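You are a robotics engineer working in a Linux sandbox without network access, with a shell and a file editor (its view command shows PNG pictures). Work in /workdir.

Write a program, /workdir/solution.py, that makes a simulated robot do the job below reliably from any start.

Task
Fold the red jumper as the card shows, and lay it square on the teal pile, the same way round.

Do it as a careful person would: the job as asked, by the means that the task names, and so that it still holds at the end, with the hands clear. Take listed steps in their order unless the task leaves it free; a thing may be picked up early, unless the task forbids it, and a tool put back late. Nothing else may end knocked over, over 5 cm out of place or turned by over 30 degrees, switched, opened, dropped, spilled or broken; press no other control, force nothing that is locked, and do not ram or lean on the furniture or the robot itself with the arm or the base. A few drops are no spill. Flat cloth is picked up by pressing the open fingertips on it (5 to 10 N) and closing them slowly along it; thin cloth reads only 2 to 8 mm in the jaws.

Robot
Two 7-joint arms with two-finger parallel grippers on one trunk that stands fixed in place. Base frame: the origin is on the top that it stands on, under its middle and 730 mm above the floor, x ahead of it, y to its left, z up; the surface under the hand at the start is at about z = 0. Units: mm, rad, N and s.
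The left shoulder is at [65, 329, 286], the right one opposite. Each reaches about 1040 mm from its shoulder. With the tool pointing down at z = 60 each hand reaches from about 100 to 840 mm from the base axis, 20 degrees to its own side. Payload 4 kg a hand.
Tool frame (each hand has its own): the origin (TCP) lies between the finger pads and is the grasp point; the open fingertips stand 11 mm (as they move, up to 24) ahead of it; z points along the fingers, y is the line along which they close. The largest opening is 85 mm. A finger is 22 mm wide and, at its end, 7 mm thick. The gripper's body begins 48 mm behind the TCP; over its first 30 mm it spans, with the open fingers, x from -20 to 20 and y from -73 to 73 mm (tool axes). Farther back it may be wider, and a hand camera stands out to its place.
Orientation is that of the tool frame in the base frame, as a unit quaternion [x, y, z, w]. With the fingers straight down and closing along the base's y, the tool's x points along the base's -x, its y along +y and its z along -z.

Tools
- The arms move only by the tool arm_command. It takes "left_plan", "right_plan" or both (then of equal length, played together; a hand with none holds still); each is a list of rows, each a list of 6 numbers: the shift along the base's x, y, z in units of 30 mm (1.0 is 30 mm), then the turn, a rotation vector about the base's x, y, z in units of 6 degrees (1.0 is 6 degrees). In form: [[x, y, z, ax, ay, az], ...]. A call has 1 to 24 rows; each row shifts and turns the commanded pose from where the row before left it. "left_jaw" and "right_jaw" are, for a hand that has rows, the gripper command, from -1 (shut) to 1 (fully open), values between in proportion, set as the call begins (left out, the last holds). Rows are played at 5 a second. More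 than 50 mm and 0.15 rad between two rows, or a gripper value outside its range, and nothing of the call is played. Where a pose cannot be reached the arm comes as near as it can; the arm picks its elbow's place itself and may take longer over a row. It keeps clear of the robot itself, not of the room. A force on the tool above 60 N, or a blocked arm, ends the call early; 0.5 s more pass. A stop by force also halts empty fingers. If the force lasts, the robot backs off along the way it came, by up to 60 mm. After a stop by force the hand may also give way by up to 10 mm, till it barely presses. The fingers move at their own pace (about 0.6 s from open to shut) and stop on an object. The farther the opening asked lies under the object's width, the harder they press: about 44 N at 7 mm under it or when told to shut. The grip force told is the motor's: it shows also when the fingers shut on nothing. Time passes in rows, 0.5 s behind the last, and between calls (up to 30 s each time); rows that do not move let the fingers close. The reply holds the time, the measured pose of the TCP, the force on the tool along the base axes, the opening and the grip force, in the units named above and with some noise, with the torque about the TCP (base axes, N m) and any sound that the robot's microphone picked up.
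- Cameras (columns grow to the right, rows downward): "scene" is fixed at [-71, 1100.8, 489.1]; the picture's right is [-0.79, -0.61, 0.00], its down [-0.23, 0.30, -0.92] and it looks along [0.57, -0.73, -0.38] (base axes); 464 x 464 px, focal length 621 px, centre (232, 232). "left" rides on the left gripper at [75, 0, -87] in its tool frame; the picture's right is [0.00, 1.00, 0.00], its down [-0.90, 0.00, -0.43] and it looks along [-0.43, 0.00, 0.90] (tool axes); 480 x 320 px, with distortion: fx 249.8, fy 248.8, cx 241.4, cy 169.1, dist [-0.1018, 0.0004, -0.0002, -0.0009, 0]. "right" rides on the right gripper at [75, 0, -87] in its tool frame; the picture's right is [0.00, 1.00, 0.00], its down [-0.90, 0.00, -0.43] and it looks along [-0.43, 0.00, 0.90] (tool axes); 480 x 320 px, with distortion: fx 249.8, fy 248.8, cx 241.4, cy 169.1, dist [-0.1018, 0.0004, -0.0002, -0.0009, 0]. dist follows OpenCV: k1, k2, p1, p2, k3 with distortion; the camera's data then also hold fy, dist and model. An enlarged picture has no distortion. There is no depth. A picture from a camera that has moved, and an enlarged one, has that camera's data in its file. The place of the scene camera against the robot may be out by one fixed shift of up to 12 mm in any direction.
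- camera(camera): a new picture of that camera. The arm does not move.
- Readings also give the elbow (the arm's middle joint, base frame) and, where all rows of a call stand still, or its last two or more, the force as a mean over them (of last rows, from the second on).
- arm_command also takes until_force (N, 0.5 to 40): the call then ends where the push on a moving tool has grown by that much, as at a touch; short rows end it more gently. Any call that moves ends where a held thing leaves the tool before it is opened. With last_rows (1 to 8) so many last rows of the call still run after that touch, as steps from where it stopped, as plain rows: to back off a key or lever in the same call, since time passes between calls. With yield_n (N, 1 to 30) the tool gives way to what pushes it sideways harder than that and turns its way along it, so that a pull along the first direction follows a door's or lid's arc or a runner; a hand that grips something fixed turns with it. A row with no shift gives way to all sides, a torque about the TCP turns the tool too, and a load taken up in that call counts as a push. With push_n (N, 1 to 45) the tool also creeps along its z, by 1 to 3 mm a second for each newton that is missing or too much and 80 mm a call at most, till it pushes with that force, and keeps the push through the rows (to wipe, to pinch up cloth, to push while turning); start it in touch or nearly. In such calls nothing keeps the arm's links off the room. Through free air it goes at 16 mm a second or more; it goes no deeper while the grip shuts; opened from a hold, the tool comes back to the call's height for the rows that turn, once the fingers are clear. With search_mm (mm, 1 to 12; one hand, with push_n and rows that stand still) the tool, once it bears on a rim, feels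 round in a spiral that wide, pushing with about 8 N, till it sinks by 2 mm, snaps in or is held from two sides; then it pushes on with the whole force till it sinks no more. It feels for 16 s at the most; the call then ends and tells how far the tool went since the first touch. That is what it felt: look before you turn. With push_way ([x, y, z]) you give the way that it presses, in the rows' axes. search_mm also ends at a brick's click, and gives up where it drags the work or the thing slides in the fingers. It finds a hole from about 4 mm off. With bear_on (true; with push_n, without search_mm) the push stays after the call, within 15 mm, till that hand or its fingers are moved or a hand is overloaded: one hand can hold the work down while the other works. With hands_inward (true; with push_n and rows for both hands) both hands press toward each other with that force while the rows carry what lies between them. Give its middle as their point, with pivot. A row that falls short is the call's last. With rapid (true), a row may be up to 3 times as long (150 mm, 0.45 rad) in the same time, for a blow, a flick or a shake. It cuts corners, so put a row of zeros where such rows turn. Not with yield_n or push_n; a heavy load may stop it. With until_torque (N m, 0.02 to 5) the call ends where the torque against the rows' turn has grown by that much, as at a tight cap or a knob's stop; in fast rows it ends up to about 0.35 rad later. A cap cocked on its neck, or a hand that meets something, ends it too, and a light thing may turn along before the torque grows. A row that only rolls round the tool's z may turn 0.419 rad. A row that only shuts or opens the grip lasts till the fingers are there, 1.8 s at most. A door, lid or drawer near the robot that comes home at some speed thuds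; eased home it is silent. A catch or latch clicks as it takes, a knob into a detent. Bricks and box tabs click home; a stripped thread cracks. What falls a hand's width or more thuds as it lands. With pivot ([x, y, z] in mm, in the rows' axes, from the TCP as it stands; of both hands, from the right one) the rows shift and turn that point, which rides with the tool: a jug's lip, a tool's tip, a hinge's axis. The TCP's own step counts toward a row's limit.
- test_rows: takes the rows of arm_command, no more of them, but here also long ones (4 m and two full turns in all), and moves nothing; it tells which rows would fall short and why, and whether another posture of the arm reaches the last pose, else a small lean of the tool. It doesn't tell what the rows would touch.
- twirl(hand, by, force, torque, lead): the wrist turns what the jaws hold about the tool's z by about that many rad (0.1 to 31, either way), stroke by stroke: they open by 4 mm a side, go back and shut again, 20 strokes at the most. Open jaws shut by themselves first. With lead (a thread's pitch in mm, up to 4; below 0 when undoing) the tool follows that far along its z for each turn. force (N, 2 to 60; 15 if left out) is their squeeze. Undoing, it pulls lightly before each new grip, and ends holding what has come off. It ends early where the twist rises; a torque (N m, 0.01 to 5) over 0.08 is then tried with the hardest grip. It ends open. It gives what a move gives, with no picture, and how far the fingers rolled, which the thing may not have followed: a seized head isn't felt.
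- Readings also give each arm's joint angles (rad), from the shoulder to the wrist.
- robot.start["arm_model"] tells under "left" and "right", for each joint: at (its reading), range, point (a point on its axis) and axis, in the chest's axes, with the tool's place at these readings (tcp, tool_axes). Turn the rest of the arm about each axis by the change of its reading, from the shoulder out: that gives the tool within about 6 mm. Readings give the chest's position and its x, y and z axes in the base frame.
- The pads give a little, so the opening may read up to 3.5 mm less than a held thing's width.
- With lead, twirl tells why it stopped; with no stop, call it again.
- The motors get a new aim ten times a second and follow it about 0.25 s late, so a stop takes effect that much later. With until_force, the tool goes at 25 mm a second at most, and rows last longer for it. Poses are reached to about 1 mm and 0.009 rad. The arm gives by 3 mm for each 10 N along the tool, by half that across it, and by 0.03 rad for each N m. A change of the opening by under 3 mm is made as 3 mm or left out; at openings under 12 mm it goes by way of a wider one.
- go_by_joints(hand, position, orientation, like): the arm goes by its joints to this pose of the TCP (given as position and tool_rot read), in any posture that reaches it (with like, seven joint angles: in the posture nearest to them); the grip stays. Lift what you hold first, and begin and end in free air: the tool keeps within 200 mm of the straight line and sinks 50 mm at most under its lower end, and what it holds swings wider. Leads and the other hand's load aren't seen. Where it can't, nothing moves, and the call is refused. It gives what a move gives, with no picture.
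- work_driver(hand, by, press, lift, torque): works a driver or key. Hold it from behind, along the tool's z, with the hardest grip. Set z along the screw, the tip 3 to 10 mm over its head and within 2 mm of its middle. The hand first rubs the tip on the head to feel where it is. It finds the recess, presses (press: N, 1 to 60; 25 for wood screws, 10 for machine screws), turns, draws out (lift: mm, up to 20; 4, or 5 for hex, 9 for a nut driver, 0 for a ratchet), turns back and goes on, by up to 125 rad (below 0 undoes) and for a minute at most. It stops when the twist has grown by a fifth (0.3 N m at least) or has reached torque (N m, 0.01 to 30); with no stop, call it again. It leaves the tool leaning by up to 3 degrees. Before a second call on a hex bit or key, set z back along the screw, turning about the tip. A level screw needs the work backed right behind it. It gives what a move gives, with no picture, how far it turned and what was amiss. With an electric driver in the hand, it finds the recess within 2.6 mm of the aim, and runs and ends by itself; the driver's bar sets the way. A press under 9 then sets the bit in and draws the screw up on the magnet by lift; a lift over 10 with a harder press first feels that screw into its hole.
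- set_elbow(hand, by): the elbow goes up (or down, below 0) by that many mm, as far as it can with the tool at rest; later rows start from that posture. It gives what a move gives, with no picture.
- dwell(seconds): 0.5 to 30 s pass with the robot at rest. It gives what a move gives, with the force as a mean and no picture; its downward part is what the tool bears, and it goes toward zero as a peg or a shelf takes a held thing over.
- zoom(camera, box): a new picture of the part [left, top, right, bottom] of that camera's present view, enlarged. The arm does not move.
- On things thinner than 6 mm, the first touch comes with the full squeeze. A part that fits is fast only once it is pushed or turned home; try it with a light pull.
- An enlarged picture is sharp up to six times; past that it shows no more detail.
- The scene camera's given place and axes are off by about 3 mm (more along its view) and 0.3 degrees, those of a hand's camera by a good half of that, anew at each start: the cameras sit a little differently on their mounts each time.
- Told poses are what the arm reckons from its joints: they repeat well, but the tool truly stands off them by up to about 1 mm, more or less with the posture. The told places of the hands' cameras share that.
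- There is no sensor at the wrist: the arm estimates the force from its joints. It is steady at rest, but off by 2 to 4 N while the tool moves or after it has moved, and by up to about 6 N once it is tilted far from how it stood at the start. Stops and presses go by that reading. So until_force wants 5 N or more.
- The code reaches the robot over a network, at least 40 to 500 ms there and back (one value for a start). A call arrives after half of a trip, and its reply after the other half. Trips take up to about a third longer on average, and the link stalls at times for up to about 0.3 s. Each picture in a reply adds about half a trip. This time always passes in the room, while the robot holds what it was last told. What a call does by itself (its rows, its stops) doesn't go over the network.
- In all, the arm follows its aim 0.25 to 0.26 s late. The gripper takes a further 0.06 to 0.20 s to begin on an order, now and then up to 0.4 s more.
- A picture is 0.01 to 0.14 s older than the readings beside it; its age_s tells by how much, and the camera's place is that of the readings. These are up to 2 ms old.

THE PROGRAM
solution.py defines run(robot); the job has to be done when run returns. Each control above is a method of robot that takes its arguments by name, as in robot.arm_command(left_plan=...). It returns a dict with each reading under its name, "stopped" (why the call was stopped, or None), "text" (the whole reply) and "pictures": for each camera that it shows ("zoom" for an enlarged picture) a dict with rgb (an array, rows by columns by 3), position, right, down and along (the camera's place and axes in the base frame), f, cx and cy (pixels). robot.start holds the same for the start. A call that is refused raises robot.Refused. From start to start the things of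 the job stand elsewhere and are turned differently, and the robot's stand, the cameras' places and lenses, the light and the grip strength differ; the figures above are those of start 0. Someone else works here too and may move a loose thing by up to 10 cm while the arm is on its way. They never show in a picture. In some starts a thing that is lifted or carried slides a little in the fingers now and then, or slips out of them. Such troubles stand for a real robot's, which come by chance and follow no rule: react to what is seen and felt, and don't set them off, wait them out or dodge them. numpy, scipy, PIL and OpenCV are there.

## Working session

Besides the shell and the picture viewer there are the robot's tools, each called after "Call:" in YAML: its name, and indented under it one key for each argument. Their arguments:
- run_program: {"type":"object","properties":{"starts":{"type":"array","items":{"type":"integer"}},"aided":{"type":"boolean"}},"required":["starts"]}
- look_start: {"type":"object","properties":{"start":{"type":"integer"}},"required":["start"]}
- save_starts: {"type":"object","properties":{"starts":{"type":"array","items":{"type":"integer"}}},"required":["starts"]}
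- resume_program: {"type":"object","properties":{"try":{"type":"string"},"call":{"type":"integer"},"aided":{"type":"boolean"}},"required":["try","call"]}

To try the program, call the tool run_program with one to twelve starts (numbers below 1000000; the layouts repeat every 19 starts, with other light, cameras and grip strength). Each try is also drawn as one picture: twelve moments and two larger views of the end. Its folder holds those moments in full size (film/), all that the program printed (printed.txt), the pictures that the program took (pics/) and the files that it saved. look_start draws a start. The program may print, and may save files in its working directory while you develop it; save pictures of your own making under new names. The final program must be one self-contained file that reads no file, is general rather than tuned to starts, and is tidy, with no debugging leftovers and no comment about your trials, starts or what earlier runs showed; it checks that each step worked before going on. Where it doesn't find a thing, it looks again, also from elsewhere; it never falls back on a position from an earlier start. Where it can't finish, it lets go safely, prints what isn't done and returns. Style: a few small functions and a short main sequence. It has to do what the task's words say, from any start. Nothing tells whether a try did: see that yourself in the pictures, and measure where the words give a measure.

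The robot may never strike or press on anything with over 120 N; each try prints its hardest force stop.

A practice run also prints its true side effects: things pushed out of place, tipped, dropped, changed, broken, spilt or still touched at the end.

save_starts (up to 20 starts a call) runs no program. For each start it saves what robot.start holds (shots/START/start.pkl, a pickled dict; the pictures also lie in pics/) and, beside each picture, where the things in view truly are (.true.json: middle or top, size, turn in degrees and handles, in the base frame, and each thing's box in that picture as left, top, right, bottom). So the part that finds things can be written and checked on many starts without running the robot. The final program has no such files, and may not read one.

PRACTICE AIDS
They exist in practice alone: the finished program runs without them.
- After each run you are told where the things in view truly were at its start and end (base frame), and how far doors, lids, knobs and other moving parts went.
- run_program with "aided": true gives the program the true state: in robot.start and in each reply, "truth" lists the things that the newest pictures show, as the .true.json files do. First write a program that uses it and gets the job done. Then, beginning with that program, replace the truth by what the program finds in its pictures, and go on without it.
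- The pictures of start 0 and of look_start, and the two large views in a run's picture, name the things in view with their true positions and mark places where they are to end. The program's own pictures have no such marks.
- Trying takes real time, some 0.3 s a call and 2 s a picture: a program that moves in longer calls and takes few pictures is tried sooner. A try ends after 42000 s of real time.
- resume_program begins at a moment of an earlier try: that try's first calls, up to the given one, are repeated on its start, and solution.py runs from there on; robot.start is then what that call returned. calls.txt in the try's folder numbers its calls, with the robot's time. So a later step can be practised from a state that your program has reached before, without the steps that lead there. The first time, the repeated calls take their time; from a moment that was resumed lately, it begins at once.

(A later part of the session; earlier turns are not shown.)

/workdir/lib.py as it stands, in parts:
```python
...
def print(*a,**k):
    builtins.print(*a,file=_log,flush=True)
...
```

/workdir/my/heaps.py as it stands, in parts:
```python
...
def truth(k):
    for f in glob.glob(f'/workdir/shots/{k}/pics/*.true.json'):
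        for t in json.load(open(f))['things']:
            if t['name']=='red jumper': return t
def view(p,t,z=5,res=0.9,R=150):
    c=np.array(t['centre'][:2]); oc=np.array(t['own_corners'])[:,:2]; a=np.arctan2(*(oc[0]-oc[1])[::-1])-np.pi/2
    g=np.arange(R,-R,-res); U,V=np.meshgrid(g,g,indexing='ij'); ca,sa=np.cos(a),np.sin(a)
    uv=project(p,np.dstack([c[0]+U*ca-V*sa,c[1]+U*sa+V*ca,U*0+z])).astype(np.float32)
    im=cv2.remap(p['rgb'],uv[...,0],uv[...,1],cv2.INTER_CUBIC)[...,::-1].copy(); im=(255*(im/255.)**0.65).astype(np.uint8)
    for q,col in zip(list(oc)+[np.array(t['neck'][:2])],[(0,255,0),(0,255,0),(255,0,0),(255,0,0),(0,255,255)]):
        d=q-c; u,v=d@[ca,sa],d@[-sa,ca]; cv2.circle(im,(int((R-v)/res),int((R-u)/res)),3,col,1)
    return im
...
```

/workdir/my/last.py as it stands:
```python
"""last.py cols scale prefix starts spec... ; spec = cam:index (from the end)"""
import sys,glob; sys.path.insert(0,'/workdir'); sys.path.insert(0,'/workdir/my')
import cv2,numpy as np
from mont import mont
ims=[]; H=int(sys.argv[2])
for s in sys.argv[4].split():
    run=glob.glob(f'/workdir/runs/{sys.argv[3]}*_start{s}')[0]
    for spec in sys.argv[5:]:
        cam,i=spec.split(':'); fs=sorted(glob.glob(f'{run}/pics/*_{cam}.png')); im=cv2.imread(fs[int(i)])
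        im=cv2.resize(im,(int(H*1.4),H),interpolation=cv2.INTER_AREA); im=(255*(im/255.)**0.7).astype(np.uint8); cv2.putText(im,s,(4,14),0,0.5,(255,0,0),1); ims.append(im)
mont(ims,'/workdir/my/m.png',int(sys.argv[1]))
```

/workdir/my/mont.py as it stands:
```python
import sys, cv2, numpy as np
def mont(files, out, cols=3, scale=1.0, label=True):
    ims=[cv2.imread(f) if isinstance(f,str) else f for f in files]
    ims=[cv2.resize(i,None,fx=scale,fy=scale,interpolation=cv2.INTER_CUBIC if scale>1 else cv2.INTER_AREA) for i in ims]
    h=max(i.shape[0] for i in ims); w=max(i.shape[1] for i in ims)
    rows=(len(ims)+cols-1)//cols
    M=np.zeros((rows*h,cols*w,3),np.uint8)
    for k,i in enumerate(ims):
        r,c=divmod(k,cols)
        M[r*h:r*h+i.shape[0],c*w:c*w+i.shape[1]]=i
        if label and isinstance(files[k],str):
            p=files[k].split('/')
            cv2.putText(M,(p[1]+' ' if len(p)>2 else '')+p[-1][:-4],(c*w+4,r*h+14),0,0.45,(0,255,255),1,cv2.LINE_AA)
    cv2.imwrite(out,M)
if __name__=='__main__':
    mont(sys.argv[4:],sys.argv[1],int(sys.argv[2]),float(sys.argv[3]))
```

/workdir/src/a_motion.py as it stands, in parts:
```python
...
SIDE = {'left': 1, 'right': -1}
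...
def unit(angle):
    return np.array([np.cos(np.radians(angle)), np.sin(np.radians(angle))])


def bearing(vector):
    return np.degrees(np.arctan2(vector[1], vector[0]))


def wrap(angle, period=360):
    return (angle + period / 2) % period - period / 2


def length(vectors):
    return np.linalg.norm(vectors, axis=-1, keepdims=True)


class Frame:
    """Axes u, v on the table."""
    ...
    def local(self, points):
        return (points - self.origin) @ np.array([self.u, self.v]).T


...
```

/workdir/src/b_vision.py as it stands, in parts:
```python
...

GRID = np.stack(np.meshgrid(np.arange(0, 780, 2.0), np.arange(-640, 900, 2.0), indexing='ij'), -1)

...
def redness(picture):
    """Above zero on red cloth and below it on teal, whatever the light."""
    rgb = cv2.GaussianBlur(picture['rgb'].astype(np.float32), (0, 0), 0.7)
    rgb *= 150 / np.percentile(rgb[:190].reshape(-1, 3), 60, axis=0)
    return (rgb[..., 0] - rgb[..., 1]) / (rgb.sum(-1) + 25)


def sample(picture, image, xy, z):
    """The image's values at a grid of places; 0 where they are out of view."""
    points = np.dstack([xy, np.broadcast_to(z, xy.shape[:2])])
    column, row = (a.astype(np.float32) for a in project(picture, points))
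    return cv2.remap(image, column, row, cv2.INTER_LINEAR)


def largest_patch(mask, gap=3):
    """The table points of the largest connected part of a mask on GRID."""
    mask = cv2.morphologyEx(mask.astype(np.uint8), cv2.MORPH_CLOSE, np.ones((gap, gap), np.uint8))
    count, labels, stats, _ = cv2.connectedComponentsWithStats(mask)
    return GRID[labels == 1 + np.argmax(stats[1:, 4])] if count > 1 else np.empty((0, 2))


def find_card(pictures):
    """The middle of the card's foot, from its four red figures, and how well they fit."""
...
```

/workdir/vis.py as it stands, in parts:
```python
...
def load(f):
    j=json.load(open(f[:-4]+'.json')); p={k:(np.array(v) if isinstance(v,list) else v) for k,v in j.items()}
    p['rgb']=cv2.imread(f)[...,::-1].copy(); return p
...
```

View /workdir/my/m.png

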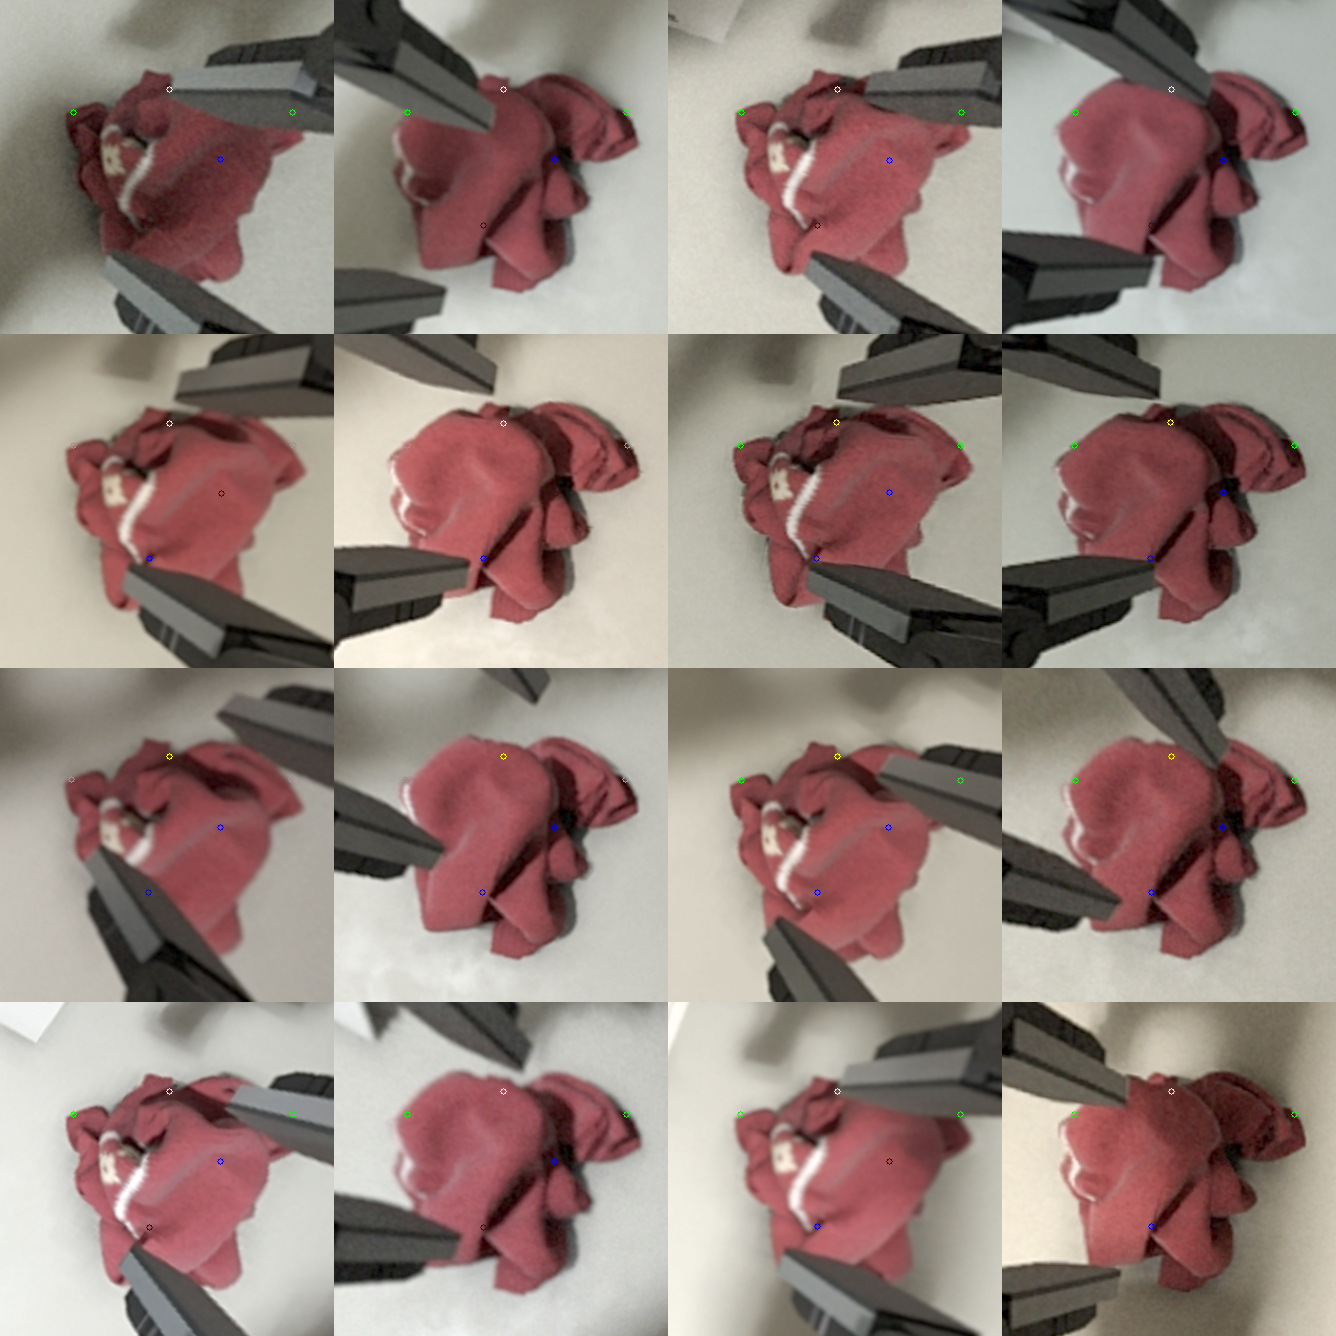

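```bash
cd /workdir; cat runs/017_start131/log.txt | cut -c1-220; ls runs/017_start131/pics/*.png | xargs -n1 basename | tr '\n' ' '; python my/last.py 5 280 017 "131 226 36 74" zoom:-6 zoom:-5 zoom:-4 zoom:-3 zoom:-1
```

```text
    truth centre=[502, 233, 24] own_corners=[[504, 331, 5], [601, 158, 3], [532, 194, 9], [449, 221, 3]] neck=[564, 265, 1] top_z=88 0.2
variant S6 sw 0 zd 185 carry 2
[down] t=26.3 real=104 l:[504, 319, 3, -91, 0, 0] F[-1.5, 0.6, 8.9] w30.3 r:[592, 165, 3, -37, 0, 0] F[1.4, -4.3, 8.9] w30.3
[shut] t=31.9 real=501 l:[504, 319, 4, -91, 0, 0] F[-3.2, -0.6, 9.9] w3.9 r:[592, 165, 4, -37, 0, 0] F[1.7, -3.5, 9.5] w6.9
    truth centre=[504, 233, 23] own_corners=[[507, 334, 5], [599, 160, 10], [532, 193, 9], [449, 221, 3]] neck=[566, 264, 2] top_z=87 0.19
[up] t=38.4 real=807 l:[329, 273, 327, 91, 0, 0] F[-0.8, -2.7, -1.6] w3.3 r:[328, -395, 323, 90, 0, 0] F[3.8, 2.0, 0.1] w4.8
     left [0.379, -0.094, 0.162, 1.806, 0.01, 1.426, -1.799] [26.0, 349.0, 704.8]
     right [-0.126, -0.084, 0.108, 1.808, 0.009, 1.421, 1.799] [24.9, -331.1, 704.9]
    truth centre=[127, -70, 213] own_corners=[[115, 241, 312], [124, -363, 319], [120, -233, 168], [142, 85, 156]] neck=[137, -77, 116] top_z=326 0.17
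[laid] t=44.3 real=1043 l:[432, 257, 14, 70, 0, 0] F[-2.7, -1.1, 1.0] w3.3 r:[432, -376, 14, 110, 0, 0] F[0.9, -0.2, 0.5] w4.5
     left [0.312, 0.613, 0.164, 2.079, -0.206, 0.466, -1.22] [293.0, 261.0, 630.0]
     right [-0.098, 0.606, 0.045, 2.098, -0.072, 0.435, 2.122] [298.2, -359.0, 632.1]
[open] t=45.5 real=1091 l:[432, 257, 13, 70, 0, 0] F[-2.9, -0.4, 0.2] w50.4 r:[432, -376, 13, 110, 0, 0] F[1.4, -1.1, 1.1] w50.1
[look1] t=53.8 real=1130 l:[339, 70, 381, 90, 0, 6] F[-1.0, 1.1, -0.5] w40.5 r:[338, -189, 381, -90, 0, -6] F[3.2, -3.2, -0.8] w39.9
    tidy right [1.429, 0.021, 0.904, 1.538, 0.077, 1.644, -2.098] -> [0.799, 0.03, 0.253, 1.522, 0.082, 1.646, -2.117]
    truth centre=[355, -74, 6] own_corners=[[409, 250, 28], [445, -375, 10], [299, -230, 3], [311, 77, 1]] neck=[262, -73, 2] top_z=29 0.64
hem {'left': array([216.,  62.]), 'right': array([ 206., -180.])} crease 410.7
[down] t=60.7 real=1150 l:[227, 45, 1, 90, 0, 0] F[-1.6, -0.5, 4.6] w36.3 r:[217, -164, 2, -90, -3, -4] F[3.1, -2.9, 13.5] w36.9
[shut] t=62.5 real=1211 l:[227, 45, 2, 90, 0, 0] F[-0.5, -0.7, 6.2] w3.6 r:[218, -163, 3, -90, -3, -3] F[2.7, -2.7, 9.0] w2.4
    truth centre=[349, -73, 6] own_corners=[[410, 249, 28], [446, -375, 10], [291, -229, 2], [304, 78, 1]] neck=[251, -72, 2] top_z=29 0.63
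[flipped] t=66.4 real=1350 l:[604, 47, 7, 90, -10, 0] F[-1.9, -0.6, 0.3] w3.3 r:[604, -165, 8, -90, -10, -1] F[0.9, -1.5, 0.7] w2.4
[open] t=67.6 real=1382 l:[604, 47, 7, 90, -10, 0] F[-1.8, -0.5, 0.2] w30.3 r:[604, -165, 8, -90, -11, 0] F[1.5, -0.3, 0.4] w30.3
[look2] t=73.0 real=1460 l:[421, 72, 379, 90, 0, 6] F[-2.0, 0.5, 0.1] w40.5 r:[420, -189, 380, -90, 0, -6] F[2.2, -2.4, 1.6] w40.5
    truth centre=[435, -69, 4] own_corners=[[412, 251, 30], [450, -375, 10], [319, -225, 8], [318, 78, 1]] neck=[269, -72, 2] top_z=30 0.91
frame [279.15633226 -77.03648438] 1.862375559323564 30:121/-122 55:185/-181 100:261/-299 200:151/-146 260:142/-138 340:130/-125 ends -10 357
cuff left [159.68245934 349.03886218] 72.42352126324683 210.88404333484615
cuff right [ 148.9688816  -326.73117824] -73.49225099352756 186.41495780386356
side 1 left 152
side 1 right 129.91047056693867
[down] t=81.9 real=1481 l:[336, 69, 4, 2, -4, -6] F[0.2, -0.2, 5.3] w36.3 r:[614, 55, 2, 2, 0, -6] F[2.2, -2.5, 2.0] w36.3
[shut] t=83.6 real=1534 l:[338, 51, 3, 1, -4, -6] F[0.3, 0.9, 6.6] w4.5 r:[613, 38, 2, 2, 0, -6] F[3.3, -0.5, 6.0] w2.7
[folded] t=86.7 real=1628 l:[338, -27, 16, 2, -5, 25] F[-2.5, 0.9, -0.5] w2.7 r:[615, 4, 11, 2, -1, 25] F[1.2, -3.7, 1.6] w2.7
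[open] t=87.8 real=1665 l:[338, -27, 16, 2, -5, 25] F[-2.5, 0.8, -0.5] w26.1 r:[615, 4, 11, 2, -1, 25] F[1.1, -3.5, 1.8] w25.5
[side] t=95.3 real=1695 l:[420, 71, 379, 90, 0, 6] F[-1.7, -0.9, -0.2] w39.9 r:[420, -189, 379, -90, 0, -6] F[3.1, -3.1, -0.1] w39.6
    truth centre=[432, -92, 6] own_corners=[[385, 170, 30], [450, -375, 10], [320, -225, 9], [324, -31, 31]] neck=[270, -72, 2] top_z=31 0.77
edges 30:84/-120 55:95/-180 100:279/-299 160:93/-319 220:91/-143 280:91/-132 340:88/-122 ends -8 357
cuff left [121.45723265 278.19783943] 84.32540196894186 257.45951841328696 R 244.77016683707123 target [279.27121716 -24.42394941]
[down] t=101.1 real=1717 l:[392, 199, 2, -3, 0, -6] F[-2.0, -0.1, 4.5] w36.0 r:[370, -390, 219, -45, 0, 0] F[2.8, 0.4, 1.0] w39.6
[shut] t=102.2 real=1753 l:[392, 182, 4, -4, 0, -6] F[-0.5, 4.2, 10.2] w4.5 r:[370, -390, 219, -45, 0, 0] F[2.7, 0.4, 1.0] w39.6
[sleeve] t=107.4 real=1937 l:[558, -93, 14, 81, -14, -2] F[-2.6, 0.4, 0.1] w3.9 r:[370, -390, 219, -45, 0, 0] F[2.8, 0.4, 1.0] w39.6
[open] t=108.3 real=1970 l:[558, -93, 14, 81, -14, -2] F[-2.3, 0.5, 0.3] w26.1 r:[370, -390, 219, -45, 0, 0] F[2.8, 0.4, 1.0] w39.6
[lookT] t=114.9 real=2003 l:[420, 71, 381, 90, 0, 6] F[-2.4, 0.4, -0.6] w39.9 r:[420, -189, 381, -90, 0, -6] F[2.0, -1.2, 3.3] w39.6
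    tidy left [1.059, 0.398, 0.648, 1.108, -0.145, 1.752, -2.046] -> [0.7, 0.37, 0.031, 1.089, 0.073, 1.747, -2.236]
    truth centre=[451, -126, 7] own_corners=[[576, -97, 6], [450, -375, 10], [320, -225, 9], [332, -47, 29]] neck=[270, -72, 2] top_z=35 0.68
edges 30:85/-118 55:90/-179 100:84/-299 160:93/-321 220:93/-143 280:91/-131 340:87/-122 ends -8 357
side -1 right 152
side -1 left 122.71443180542553
[down] t=125.6 real=2023 l:[621, -180, 3, 2, 7, 0] F[-1.0, -0.6, 1.8] w36.0 r:[347, -219, 3, 2, -4, 6] F[0.0, -3.9, 9.3] w36.0
[shut] t=126.8 real=2061 l:[620, -163, 3, 2, 6, 1] F[-1.9, -0.9, 3.6] w2.4 r:[345, -201, 3, 2, -4, 6] F[2.5, -6.1, 9.9] w3.6
[folded] t=129.1 real=2134 l:[619, -143, 9, 2, 0, -25] F[-0.3, -0.2, 1.8] w2.4 r:[342, -122, 15, 2, -3, -25] F[3.8, -2.8, 2.7] w3.6
[open] t=130.2 real=2169 l:[619, -143, 10, 2, 0, -25] F[-0.2, -1.5, 3.4] w26.1 r:[342, -122, 15, 2, -3, -25] F[3.5, -3.0, 2.3] w26.4
[side] t=138.1 real=2203 l:[420, 71, 381, 90, 0, 6] F[-1.1, 0.0, -0.9] w40.5 r:[419, -188, 380, -90, 0, -5] F[1.9, -4.1, 1.0] w40.5
    tidy right [0.852, 0.211, 0.538, 1.337, -0.021, 1.653, -1.897] -> [0.457, 0.202, 0.019, 1.323, 0.079, 1.656, -2.007]
    truth centre=[448, -102, 8] own_corners=[[578, -97, 6], [433, -323, 6], [316, -111, 18], [332, -48, 29]] neck=[270, -72, 2] top_z=35 0.54
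edges 30:85/-84 55:90/-94 100:84/-248 160:92/-91 220:93/-95 280:91/-93 340:87/-88 ends -8 359
cuff right [ 134.2741309  -271.42327727] -81.27598324044885 252.34278341114515 R 242.48070205702538 target [276.93898899  24.41851043]
[down] t=146.0 real=2222 l:[370, 271, 219, 45, 0, 0] F[-1.4, -0.9, 1.1] w40.5 r:[421, -338, 2, 10, -1, 6] F[3.0, -2.2, 3.3] w36.3
[shut] t=147.2 real=2265 l:[370, 271, 219, 45, 0, 0] F[-1.3, -0.8, 1.1] w40.5 r:[419, -321, 3, 10, -1, 6] F[1.8, -3.7, 6.4] w3.3
[sleeve] t=152.1 real=2458 l:[370, 271, 220, 45, 0, 0] F[-1.3, -0.9, 1.2] w40.5 r:[554, -44, 17, -77, -19, -4] F[1.5, -2.1, 1.7] w2.7
[open] t=153.1 real=2481 l:[370, 271, 219, 45, 0, 0] F[-1.4, -0.7, 1.1] w40.5 r:[554, -43, 16, -77, -19, -5] F[1.2, -2.2, 2.2] w25.5
[lookT] t=159.8 real=2515 l:[419, 71, 381, 90, 0, 6] F[-0.8, 0.1, -0.6] w40.5 r:[421, -189, 380, -90, 0, -6] F[1.3, -3.6, 0.3] w39.6
    truth centre=[464, -69, 9] own_corners=[[578, -97, 6], [570, -47, 20], [319, -105, 13], [332, -48, 29]] neck=[270, -72, 2] top_z=35 0.45
edges 30:83/-85 55:89/-88 100:84/-64 160:92/-91 220:93/-93 280:91/-93 340:87/-88 ends -8 359
[down] t=165.5 real=2534 l:[626, -4, 3, 92, -6, -10] F[-1.4, 0.3, 3.3] w36.3 r:[629, -127, 4, -88, -6, 10] F[0.9, -3.5, 3.6] w36.0
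[shut] t=166.7 real=2571 l:[607, -5, 5, 92, -5, -10] F[0.7, 0.8, 4.8] w3.6 r:[611, -128, 5, -88, -6, 10] F[3.4, -2.6, 5.1] w2.7
    truth centre=[464, -69, 9] own_corners=[[577, -96, 6], [569, -47, 19], [319, -105, 13], [332, -48, 29]] neck=[270, -72, 2] top_z=35 0.43
[hem] t=170.6 real=2734 l:[312, -12, 23, 92, 22, -10] F[-0.3, 0.1, 2.7] w3.3 r:[316, -138, 23, -88, 11, 4] F[2.9, 0.5, 1.3] w2.4
[open] t=171.8 real=2781 l:[311, -13, 23, 92, 22, -10] F[-1.4, 0.4, 1.4] w27.9 r:[316, -138, 23, -88, 11, 4] F[2.9, 0.0, 1.2] w28.5
[hemmed] t=175.4 real=2820 l:[380, 72, 380, 90, 0, 6] F[-1.9, -0.3, -0.8] w40.5 r:[381, -189, 380, -90, 0, -6] F[1.9, -2.6, -0.1] w40.5
    tidy left [1.121, 0.302, 0.565, 1.229, -0.073, 1.709, -2.15] -> [0.759, 0.286, 0.03, 1.213, 0.072, 1.709, -2.295]
    tidy right [1.164, 0.141, 0.799, 1.438, -0.005, 1.648, -1.941] -> [0.524, 0.127, 0.031, 1.419, 0.087, 1.653, -2.063]
    truth centre=[394, -72, 17] own_corners=[[425, -122, 21], [428, -78, 25], [316, -106, 10], [328, -50, 19]] neck=[270, -72, 2] top_z=46 0.23
package 40:88/-87 80:88/-88 120:90/-91 160:96/-91 ends -7 183
[down] t=189.9 real=2868 l:[299, -12, 3, 92, 4, -8] F[-0.8, 0.9, 11.5] w49.5 r:[303, -137, 6, 92, 0, 18] F[2.9, -1.9, 12.3] w49.5
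[shut] t=192.2 real=2953 l:[316, -13, 5, 92, 3, -8] F[-4.1, 2.5, 22.3] w18.3 r:[319, -137, 9, 92, 2, 20] F[1.6, -2.1, 27.2] w7.2
[lifted] t=195.0 real=3010 l:[419, -3, 241, 92, 0, -8] F[-1.8, -0.5, -0.6] w6.9 r:[423, -136, 240, 91, 0, 20] F[1.7, -1.3, -1.2] w6.3
    truth centre=[430, -68, 152] own_corners=[[439, -119, 123], [441, -74, 119], [427, -102, 231], [429, -45, 214]] neck=[404, -68, 239] top_z=258 0.08
L 142.80782429670927 t1 51.72697676994808
[over] t=203.1 real=3124 l:[276, 780, 228, 65, -3, -7] F[-0.3, -0.7, 0.6] w6.3 r:[222, 662, 227, 65, -3, 66] F[1.6, -3.4, 2.4] w6.0
[placed] t=206.4 real=3175 l:[404, 721, 71, 67, -33, 6] F[-2.3, 0.6, 1.1] w6.3 r:[348, 605, 72, 60, -9, 66] F[1.2, -4.5, 2.8] w6.3
    truth centre=[309, 700, 68] own_corners=[[259, 665, 68], [278, 711, 64], [357, 638, 64], [356, 694, 56]] neck=[363, 671, 80] top_z=98 0.2
[open] t=207.8 real=3198 l:[403, 722, 70, 67, -33, 5] F[-2.3, -0.1, -0.4] w32.4 r:[348, 604, 70, 60, -9, 66] F[-0.3, -2.2, 3.3] w32.1
[end] t=214.0 real=3224 l:[329, 651, 330, 90, 0, 11] F[-2.3, 0.3, -1.0] w32.4 r:[380, 100, 200, 60, 0, 20] F[3.3, -0.8, 0.9] w32.4
    truth centre=[309, 699, 68] own_corners=[[259, 664, 68], [277, 709, 64], [356, 638, 60], [356, 692, 57]] neck=[394, 656, 64] top_z=98 0.23
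000_left.png 000_right.png 000_scene.png 015_scene.png 023_left.png 024_right.png 035_left.png 036_right.png 037_zoom.png 038_zoom.png 052_left.png 053_right.png 067_left.png 068_right.png 083_left.png 084_right.png 096_left.png 097_right.png 098_scene.png 099_zoom.png 112_left.png 113_right.png 114_scene.png 115_zoom.png 122_scene.png 123_zoom.png 128_scene.png 129_zoom.png 131_left.png 132_zoom.png 138_left.png 139_zoom.png Traceback (most recent call last):
  File "/workdir/my/last.py", line 9, in <module>
    cam,i=spec.split(':'); fs=sorted(glob.glob(f'{run}/pics/*_{cam}.png')); im=cv2.imread(fs[int(i)])
                                                                                          ~~^^^^^^^^
IndexError: list index out of range
```

View /workdir/my/m.png

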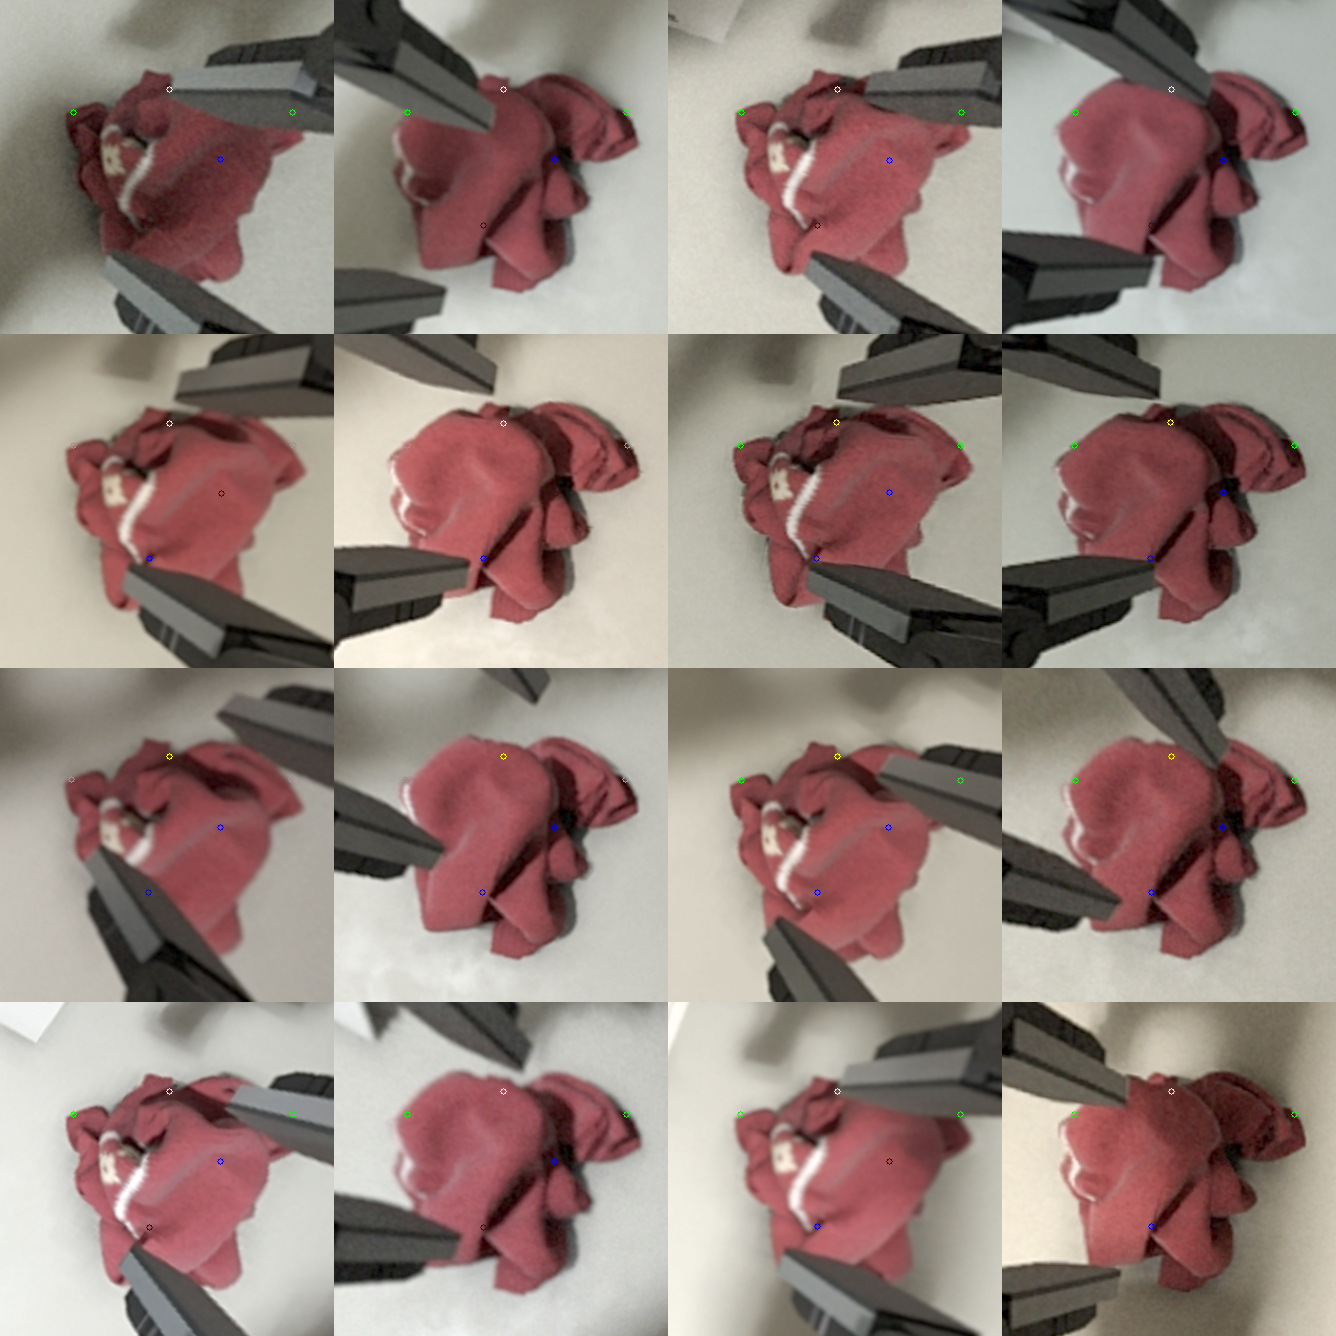

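```bash
cd /workdir; python my/last.py 3 340 017 "131 226" zoom:-6 zoom:-5 zoom:-4 zoom:-3 zoom:-2 zoom:-1
```

```text
(no output)
```

View /workdir/my/m.png

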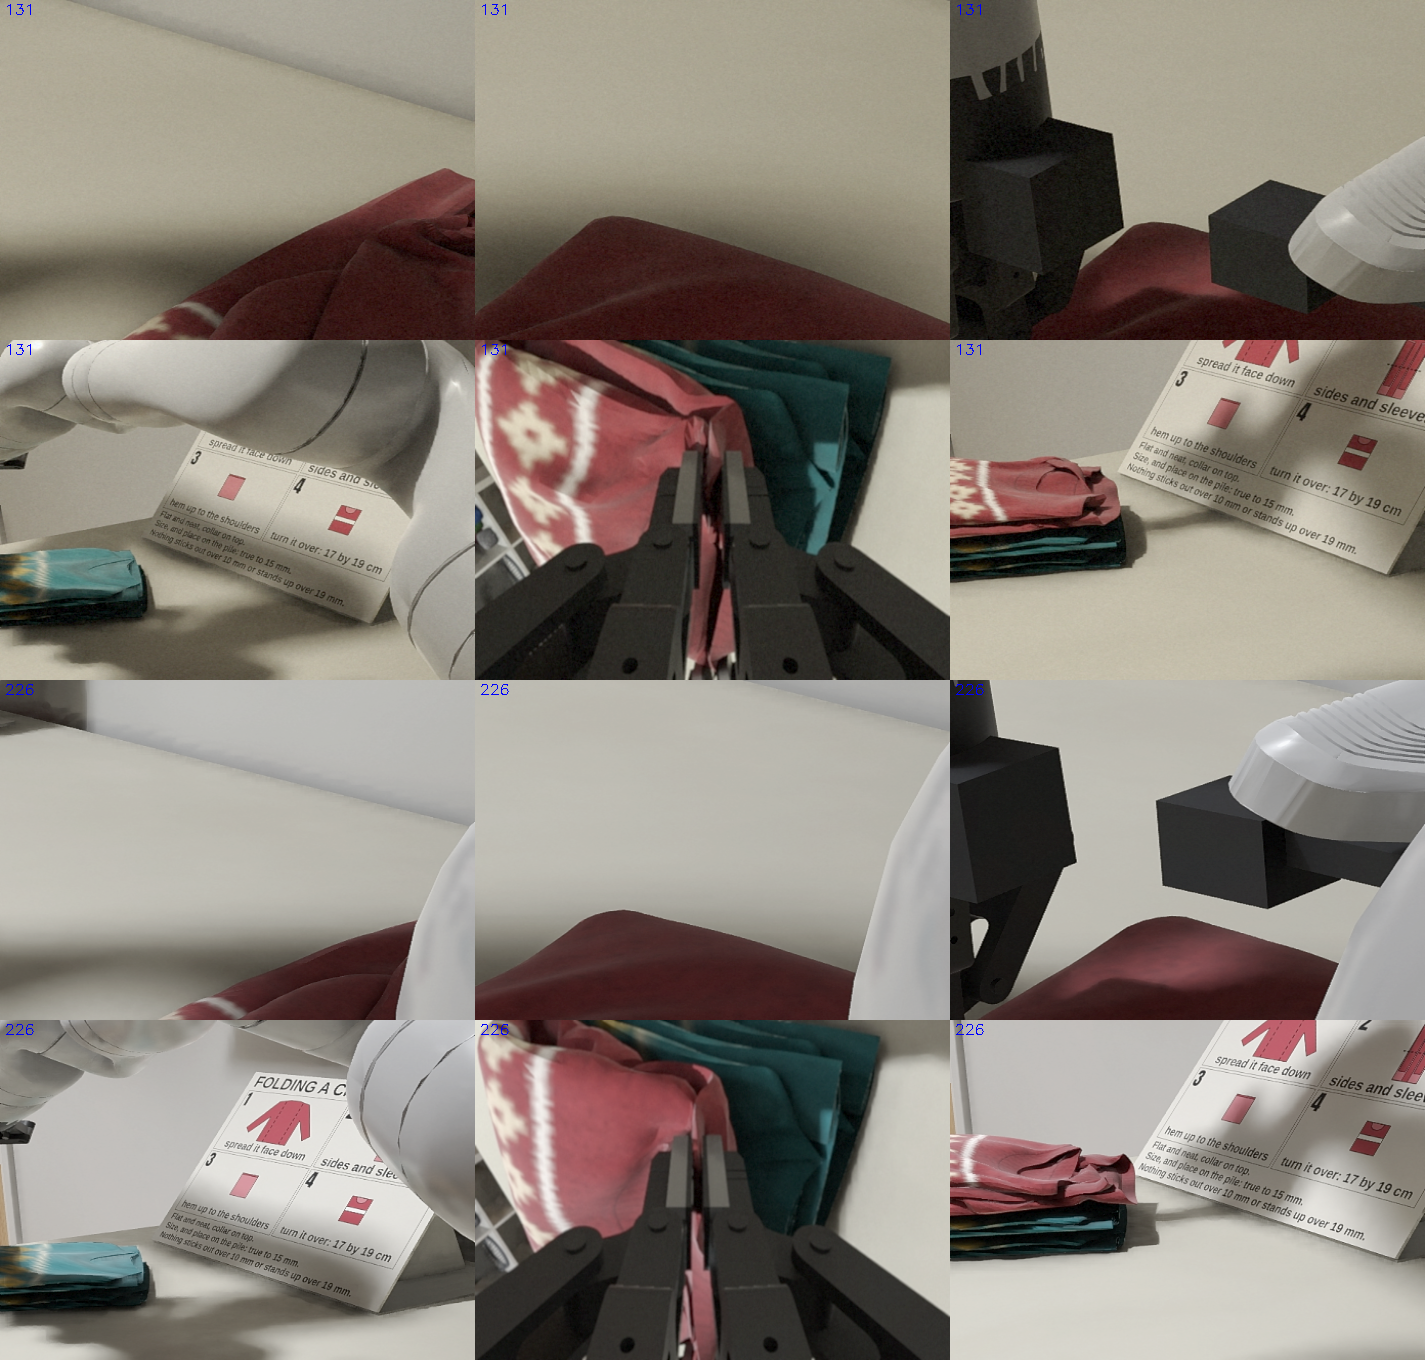

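```bash
cd /workdir
python - <<'E'
s=open('/workdir/src/b_vision.py').read()
s+='''

def find_pile(picture):
    """The frame of the teal pile seen from above, u toward its collar; None if it is not all in view."""
    red = sample(picture, redness(picture), GRID, PILE_HEIGHT - 6)
    teal = largest_patch(red < TEAL, 15)
    if len(teal) < 100:
        return None
    centre, size, angle = cv2.minAreaRect(teal.astype(np.float32))
    if not 165 < min(size) <= max(size) < 225:
        return None
    frames = [Frame(centre, wrap(angle + turn)) for turn in (0, 90, 180, 270)]
    inside = (abs(frames[0].local(GRID)) < 72).all(-1)
    band = GRID[inside & (red > 0.4 * np.median(red[inside]))]
    return min(frames, key=lambda f: f.local(band)[:, 0].mean() + f.local(band)[:, 0].std())


def find_cuff(hand, points):
    """Where to pinch the heap's outermost tip on that hand's side, and the way the tip points."""
    out = unit(12 + 73 * SIDE[hand])
    tip = points[np.argmax(points @ out)]
    near = points[length(points - tip)[:, 0] < 40]
    return near.mean(0), tip
'''
s=s.replace("GRID = np.stack","RED, TEAL, PILE_HEIGHT = 0.17, -0.08, 51\nGRID = np.stack")
open('/workdir/src/b_vision.py','w').write(s)
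E
cat src/a_motion.py src/b_vision.py > core.py; cat > my/t_perc.py <<'E'
import sys,glob,json,re; sys.path.insert(0,'/workdir'); sys.path.insert(0,'/workdir/my')
from vis import load; from core import *; from heaps import truth
L={0:(558,605,288,612,-74),1:(610,670,336,649,-54),2:(554,309,273,418,-115),4:(411,722,122,725,-71),5:(557,318,288,343,-71),6:(614,325,331,268,-66),7:(459,474,186,491,-83),8:(613,417,334,461,-109),10:(508,684,235,640,0),11:(607,362,336,388,-93),13:(606,684,328,644,-90),17:(610,620,329,684,-115)}
for k,v in L.items():
    run=f'/workdir/runs/018_start{k}'; ls=sorted(glob.glob(run+'/pics/*_left.png')); rs=sorted(glob.glob(run+'/pics/*_right.png'))
    if len(ls)<2: continue
    sc=load(run+'/pics/000_scene.png'); p=load(ls[1]); T=find_pile(p)
    print(k,'card',[(find_card(x)[0]-[v[0]-76,v[1]]).tolist() for x in ([sc],[p],[sc,p])],'pile',T and ((T.origin-v[2:4]).round(),round(T.angle-v[4]-90,1)),end=' ')
    if len(ls)>2 and len(rs)>1:
        t=truth(k); c=np.array(t['centre'][:2]); oc=np.array(t['own_corners'])[:,:2]; H=Frame(c,bearing(oc[0]-oc[1])-90)
        for h,f in (('left',ls[2]),('right',rs[1])):
            p=load(f); pts=largest_patch(sample(p,redness(p),GRID,8)>RED); a,b=find_cuff(h,pts); print(h,H.local(a).round(),H.local(b).round(),end=' ')
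    print()
E
python my/t_perc.py
```

```text
0 card [[-6.0, -5.0], [-10.0, -1.0], [-10.0, -5.0]] pile (array([-2.,  3.]), -2.0) left [36. 72.] [48. 88.] right [  28. -100.] [  23. -121.] 
1 card [[-14.0, -14.0], [-18.0, -2.0], [-18.0, -6.0]] pile (array([-6.,  3.]), -1.8) left [32. 71.] [44. 87.] right [ 34. -98.] [  38. -119.] 
2 card [[-2.0, -29.0], [-10.0, -1.0], [-10.0, -17.0]] pile (array([4., 3.]), -1.6) left [37. 70.] [49. 86.] right [  30. -101.] [  27. -122.] 
5 card [[-5.0, -18.0], [-13.0, -2.0], [-9.0, -6.0]] pile (array([-4.,  5.]), -2.1) left [34. 72.] [45. 89.] right [  35. -100.] [  38. -120.] 
6 card [[-10.0, -21.0], [-10.0, -5.0], [-14.0, -9.0]] pile (array([-3.,  4.]), -2.1) left [34. 72.] [46. 89.] right [ 35. -98.] [  39. -118.] 
7 card [[5.0, -18.0], [-15.0, -2.0], [-3.0, -10.0]] pile (array([-0.,  3.]), -1.0) left [35. 70.] [47. 87.] right [  32. -101.] [  25. -122.] 
8 card [[-5.0, -1.0], [-13.0, -1.0], [-9.0, -1.0]] pile (array([-1.,  5.]), -2.0) left [36. 72.] [48. 89.] right [ 30. -99.] [  25. -121.] 
10 card [[0.0, 0.0], [-12.0, -20.0], [-12.0, -16.0]] pile (array([-7.,  6.]), -123.9) left [31. 71.] [43. 87.] right [ 37. -97.] [  46. -115.] 
11 card [[-7.0, 6.0], [-15.0, -2.0], [-15.0, 2.0]] pile (array([-6.,  5.]), -1.1) left [33. 75.] [44. 93.] right [  29. -100.] [  22. -121.] 
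13 card [[18.0, -32.0], [-10.0, -4.0], [-10.0, -8.0]] pile (array([-4.,  4.]), -2.5) left [35. 70.] [47. 86.] right [  28. -102.] [  22. -124.] 
17 card [[22.0, -20.0], [-10.0, 0.0], [14.0, -12.0]] pile (array([-1.,  7.]), -1.6) 
```

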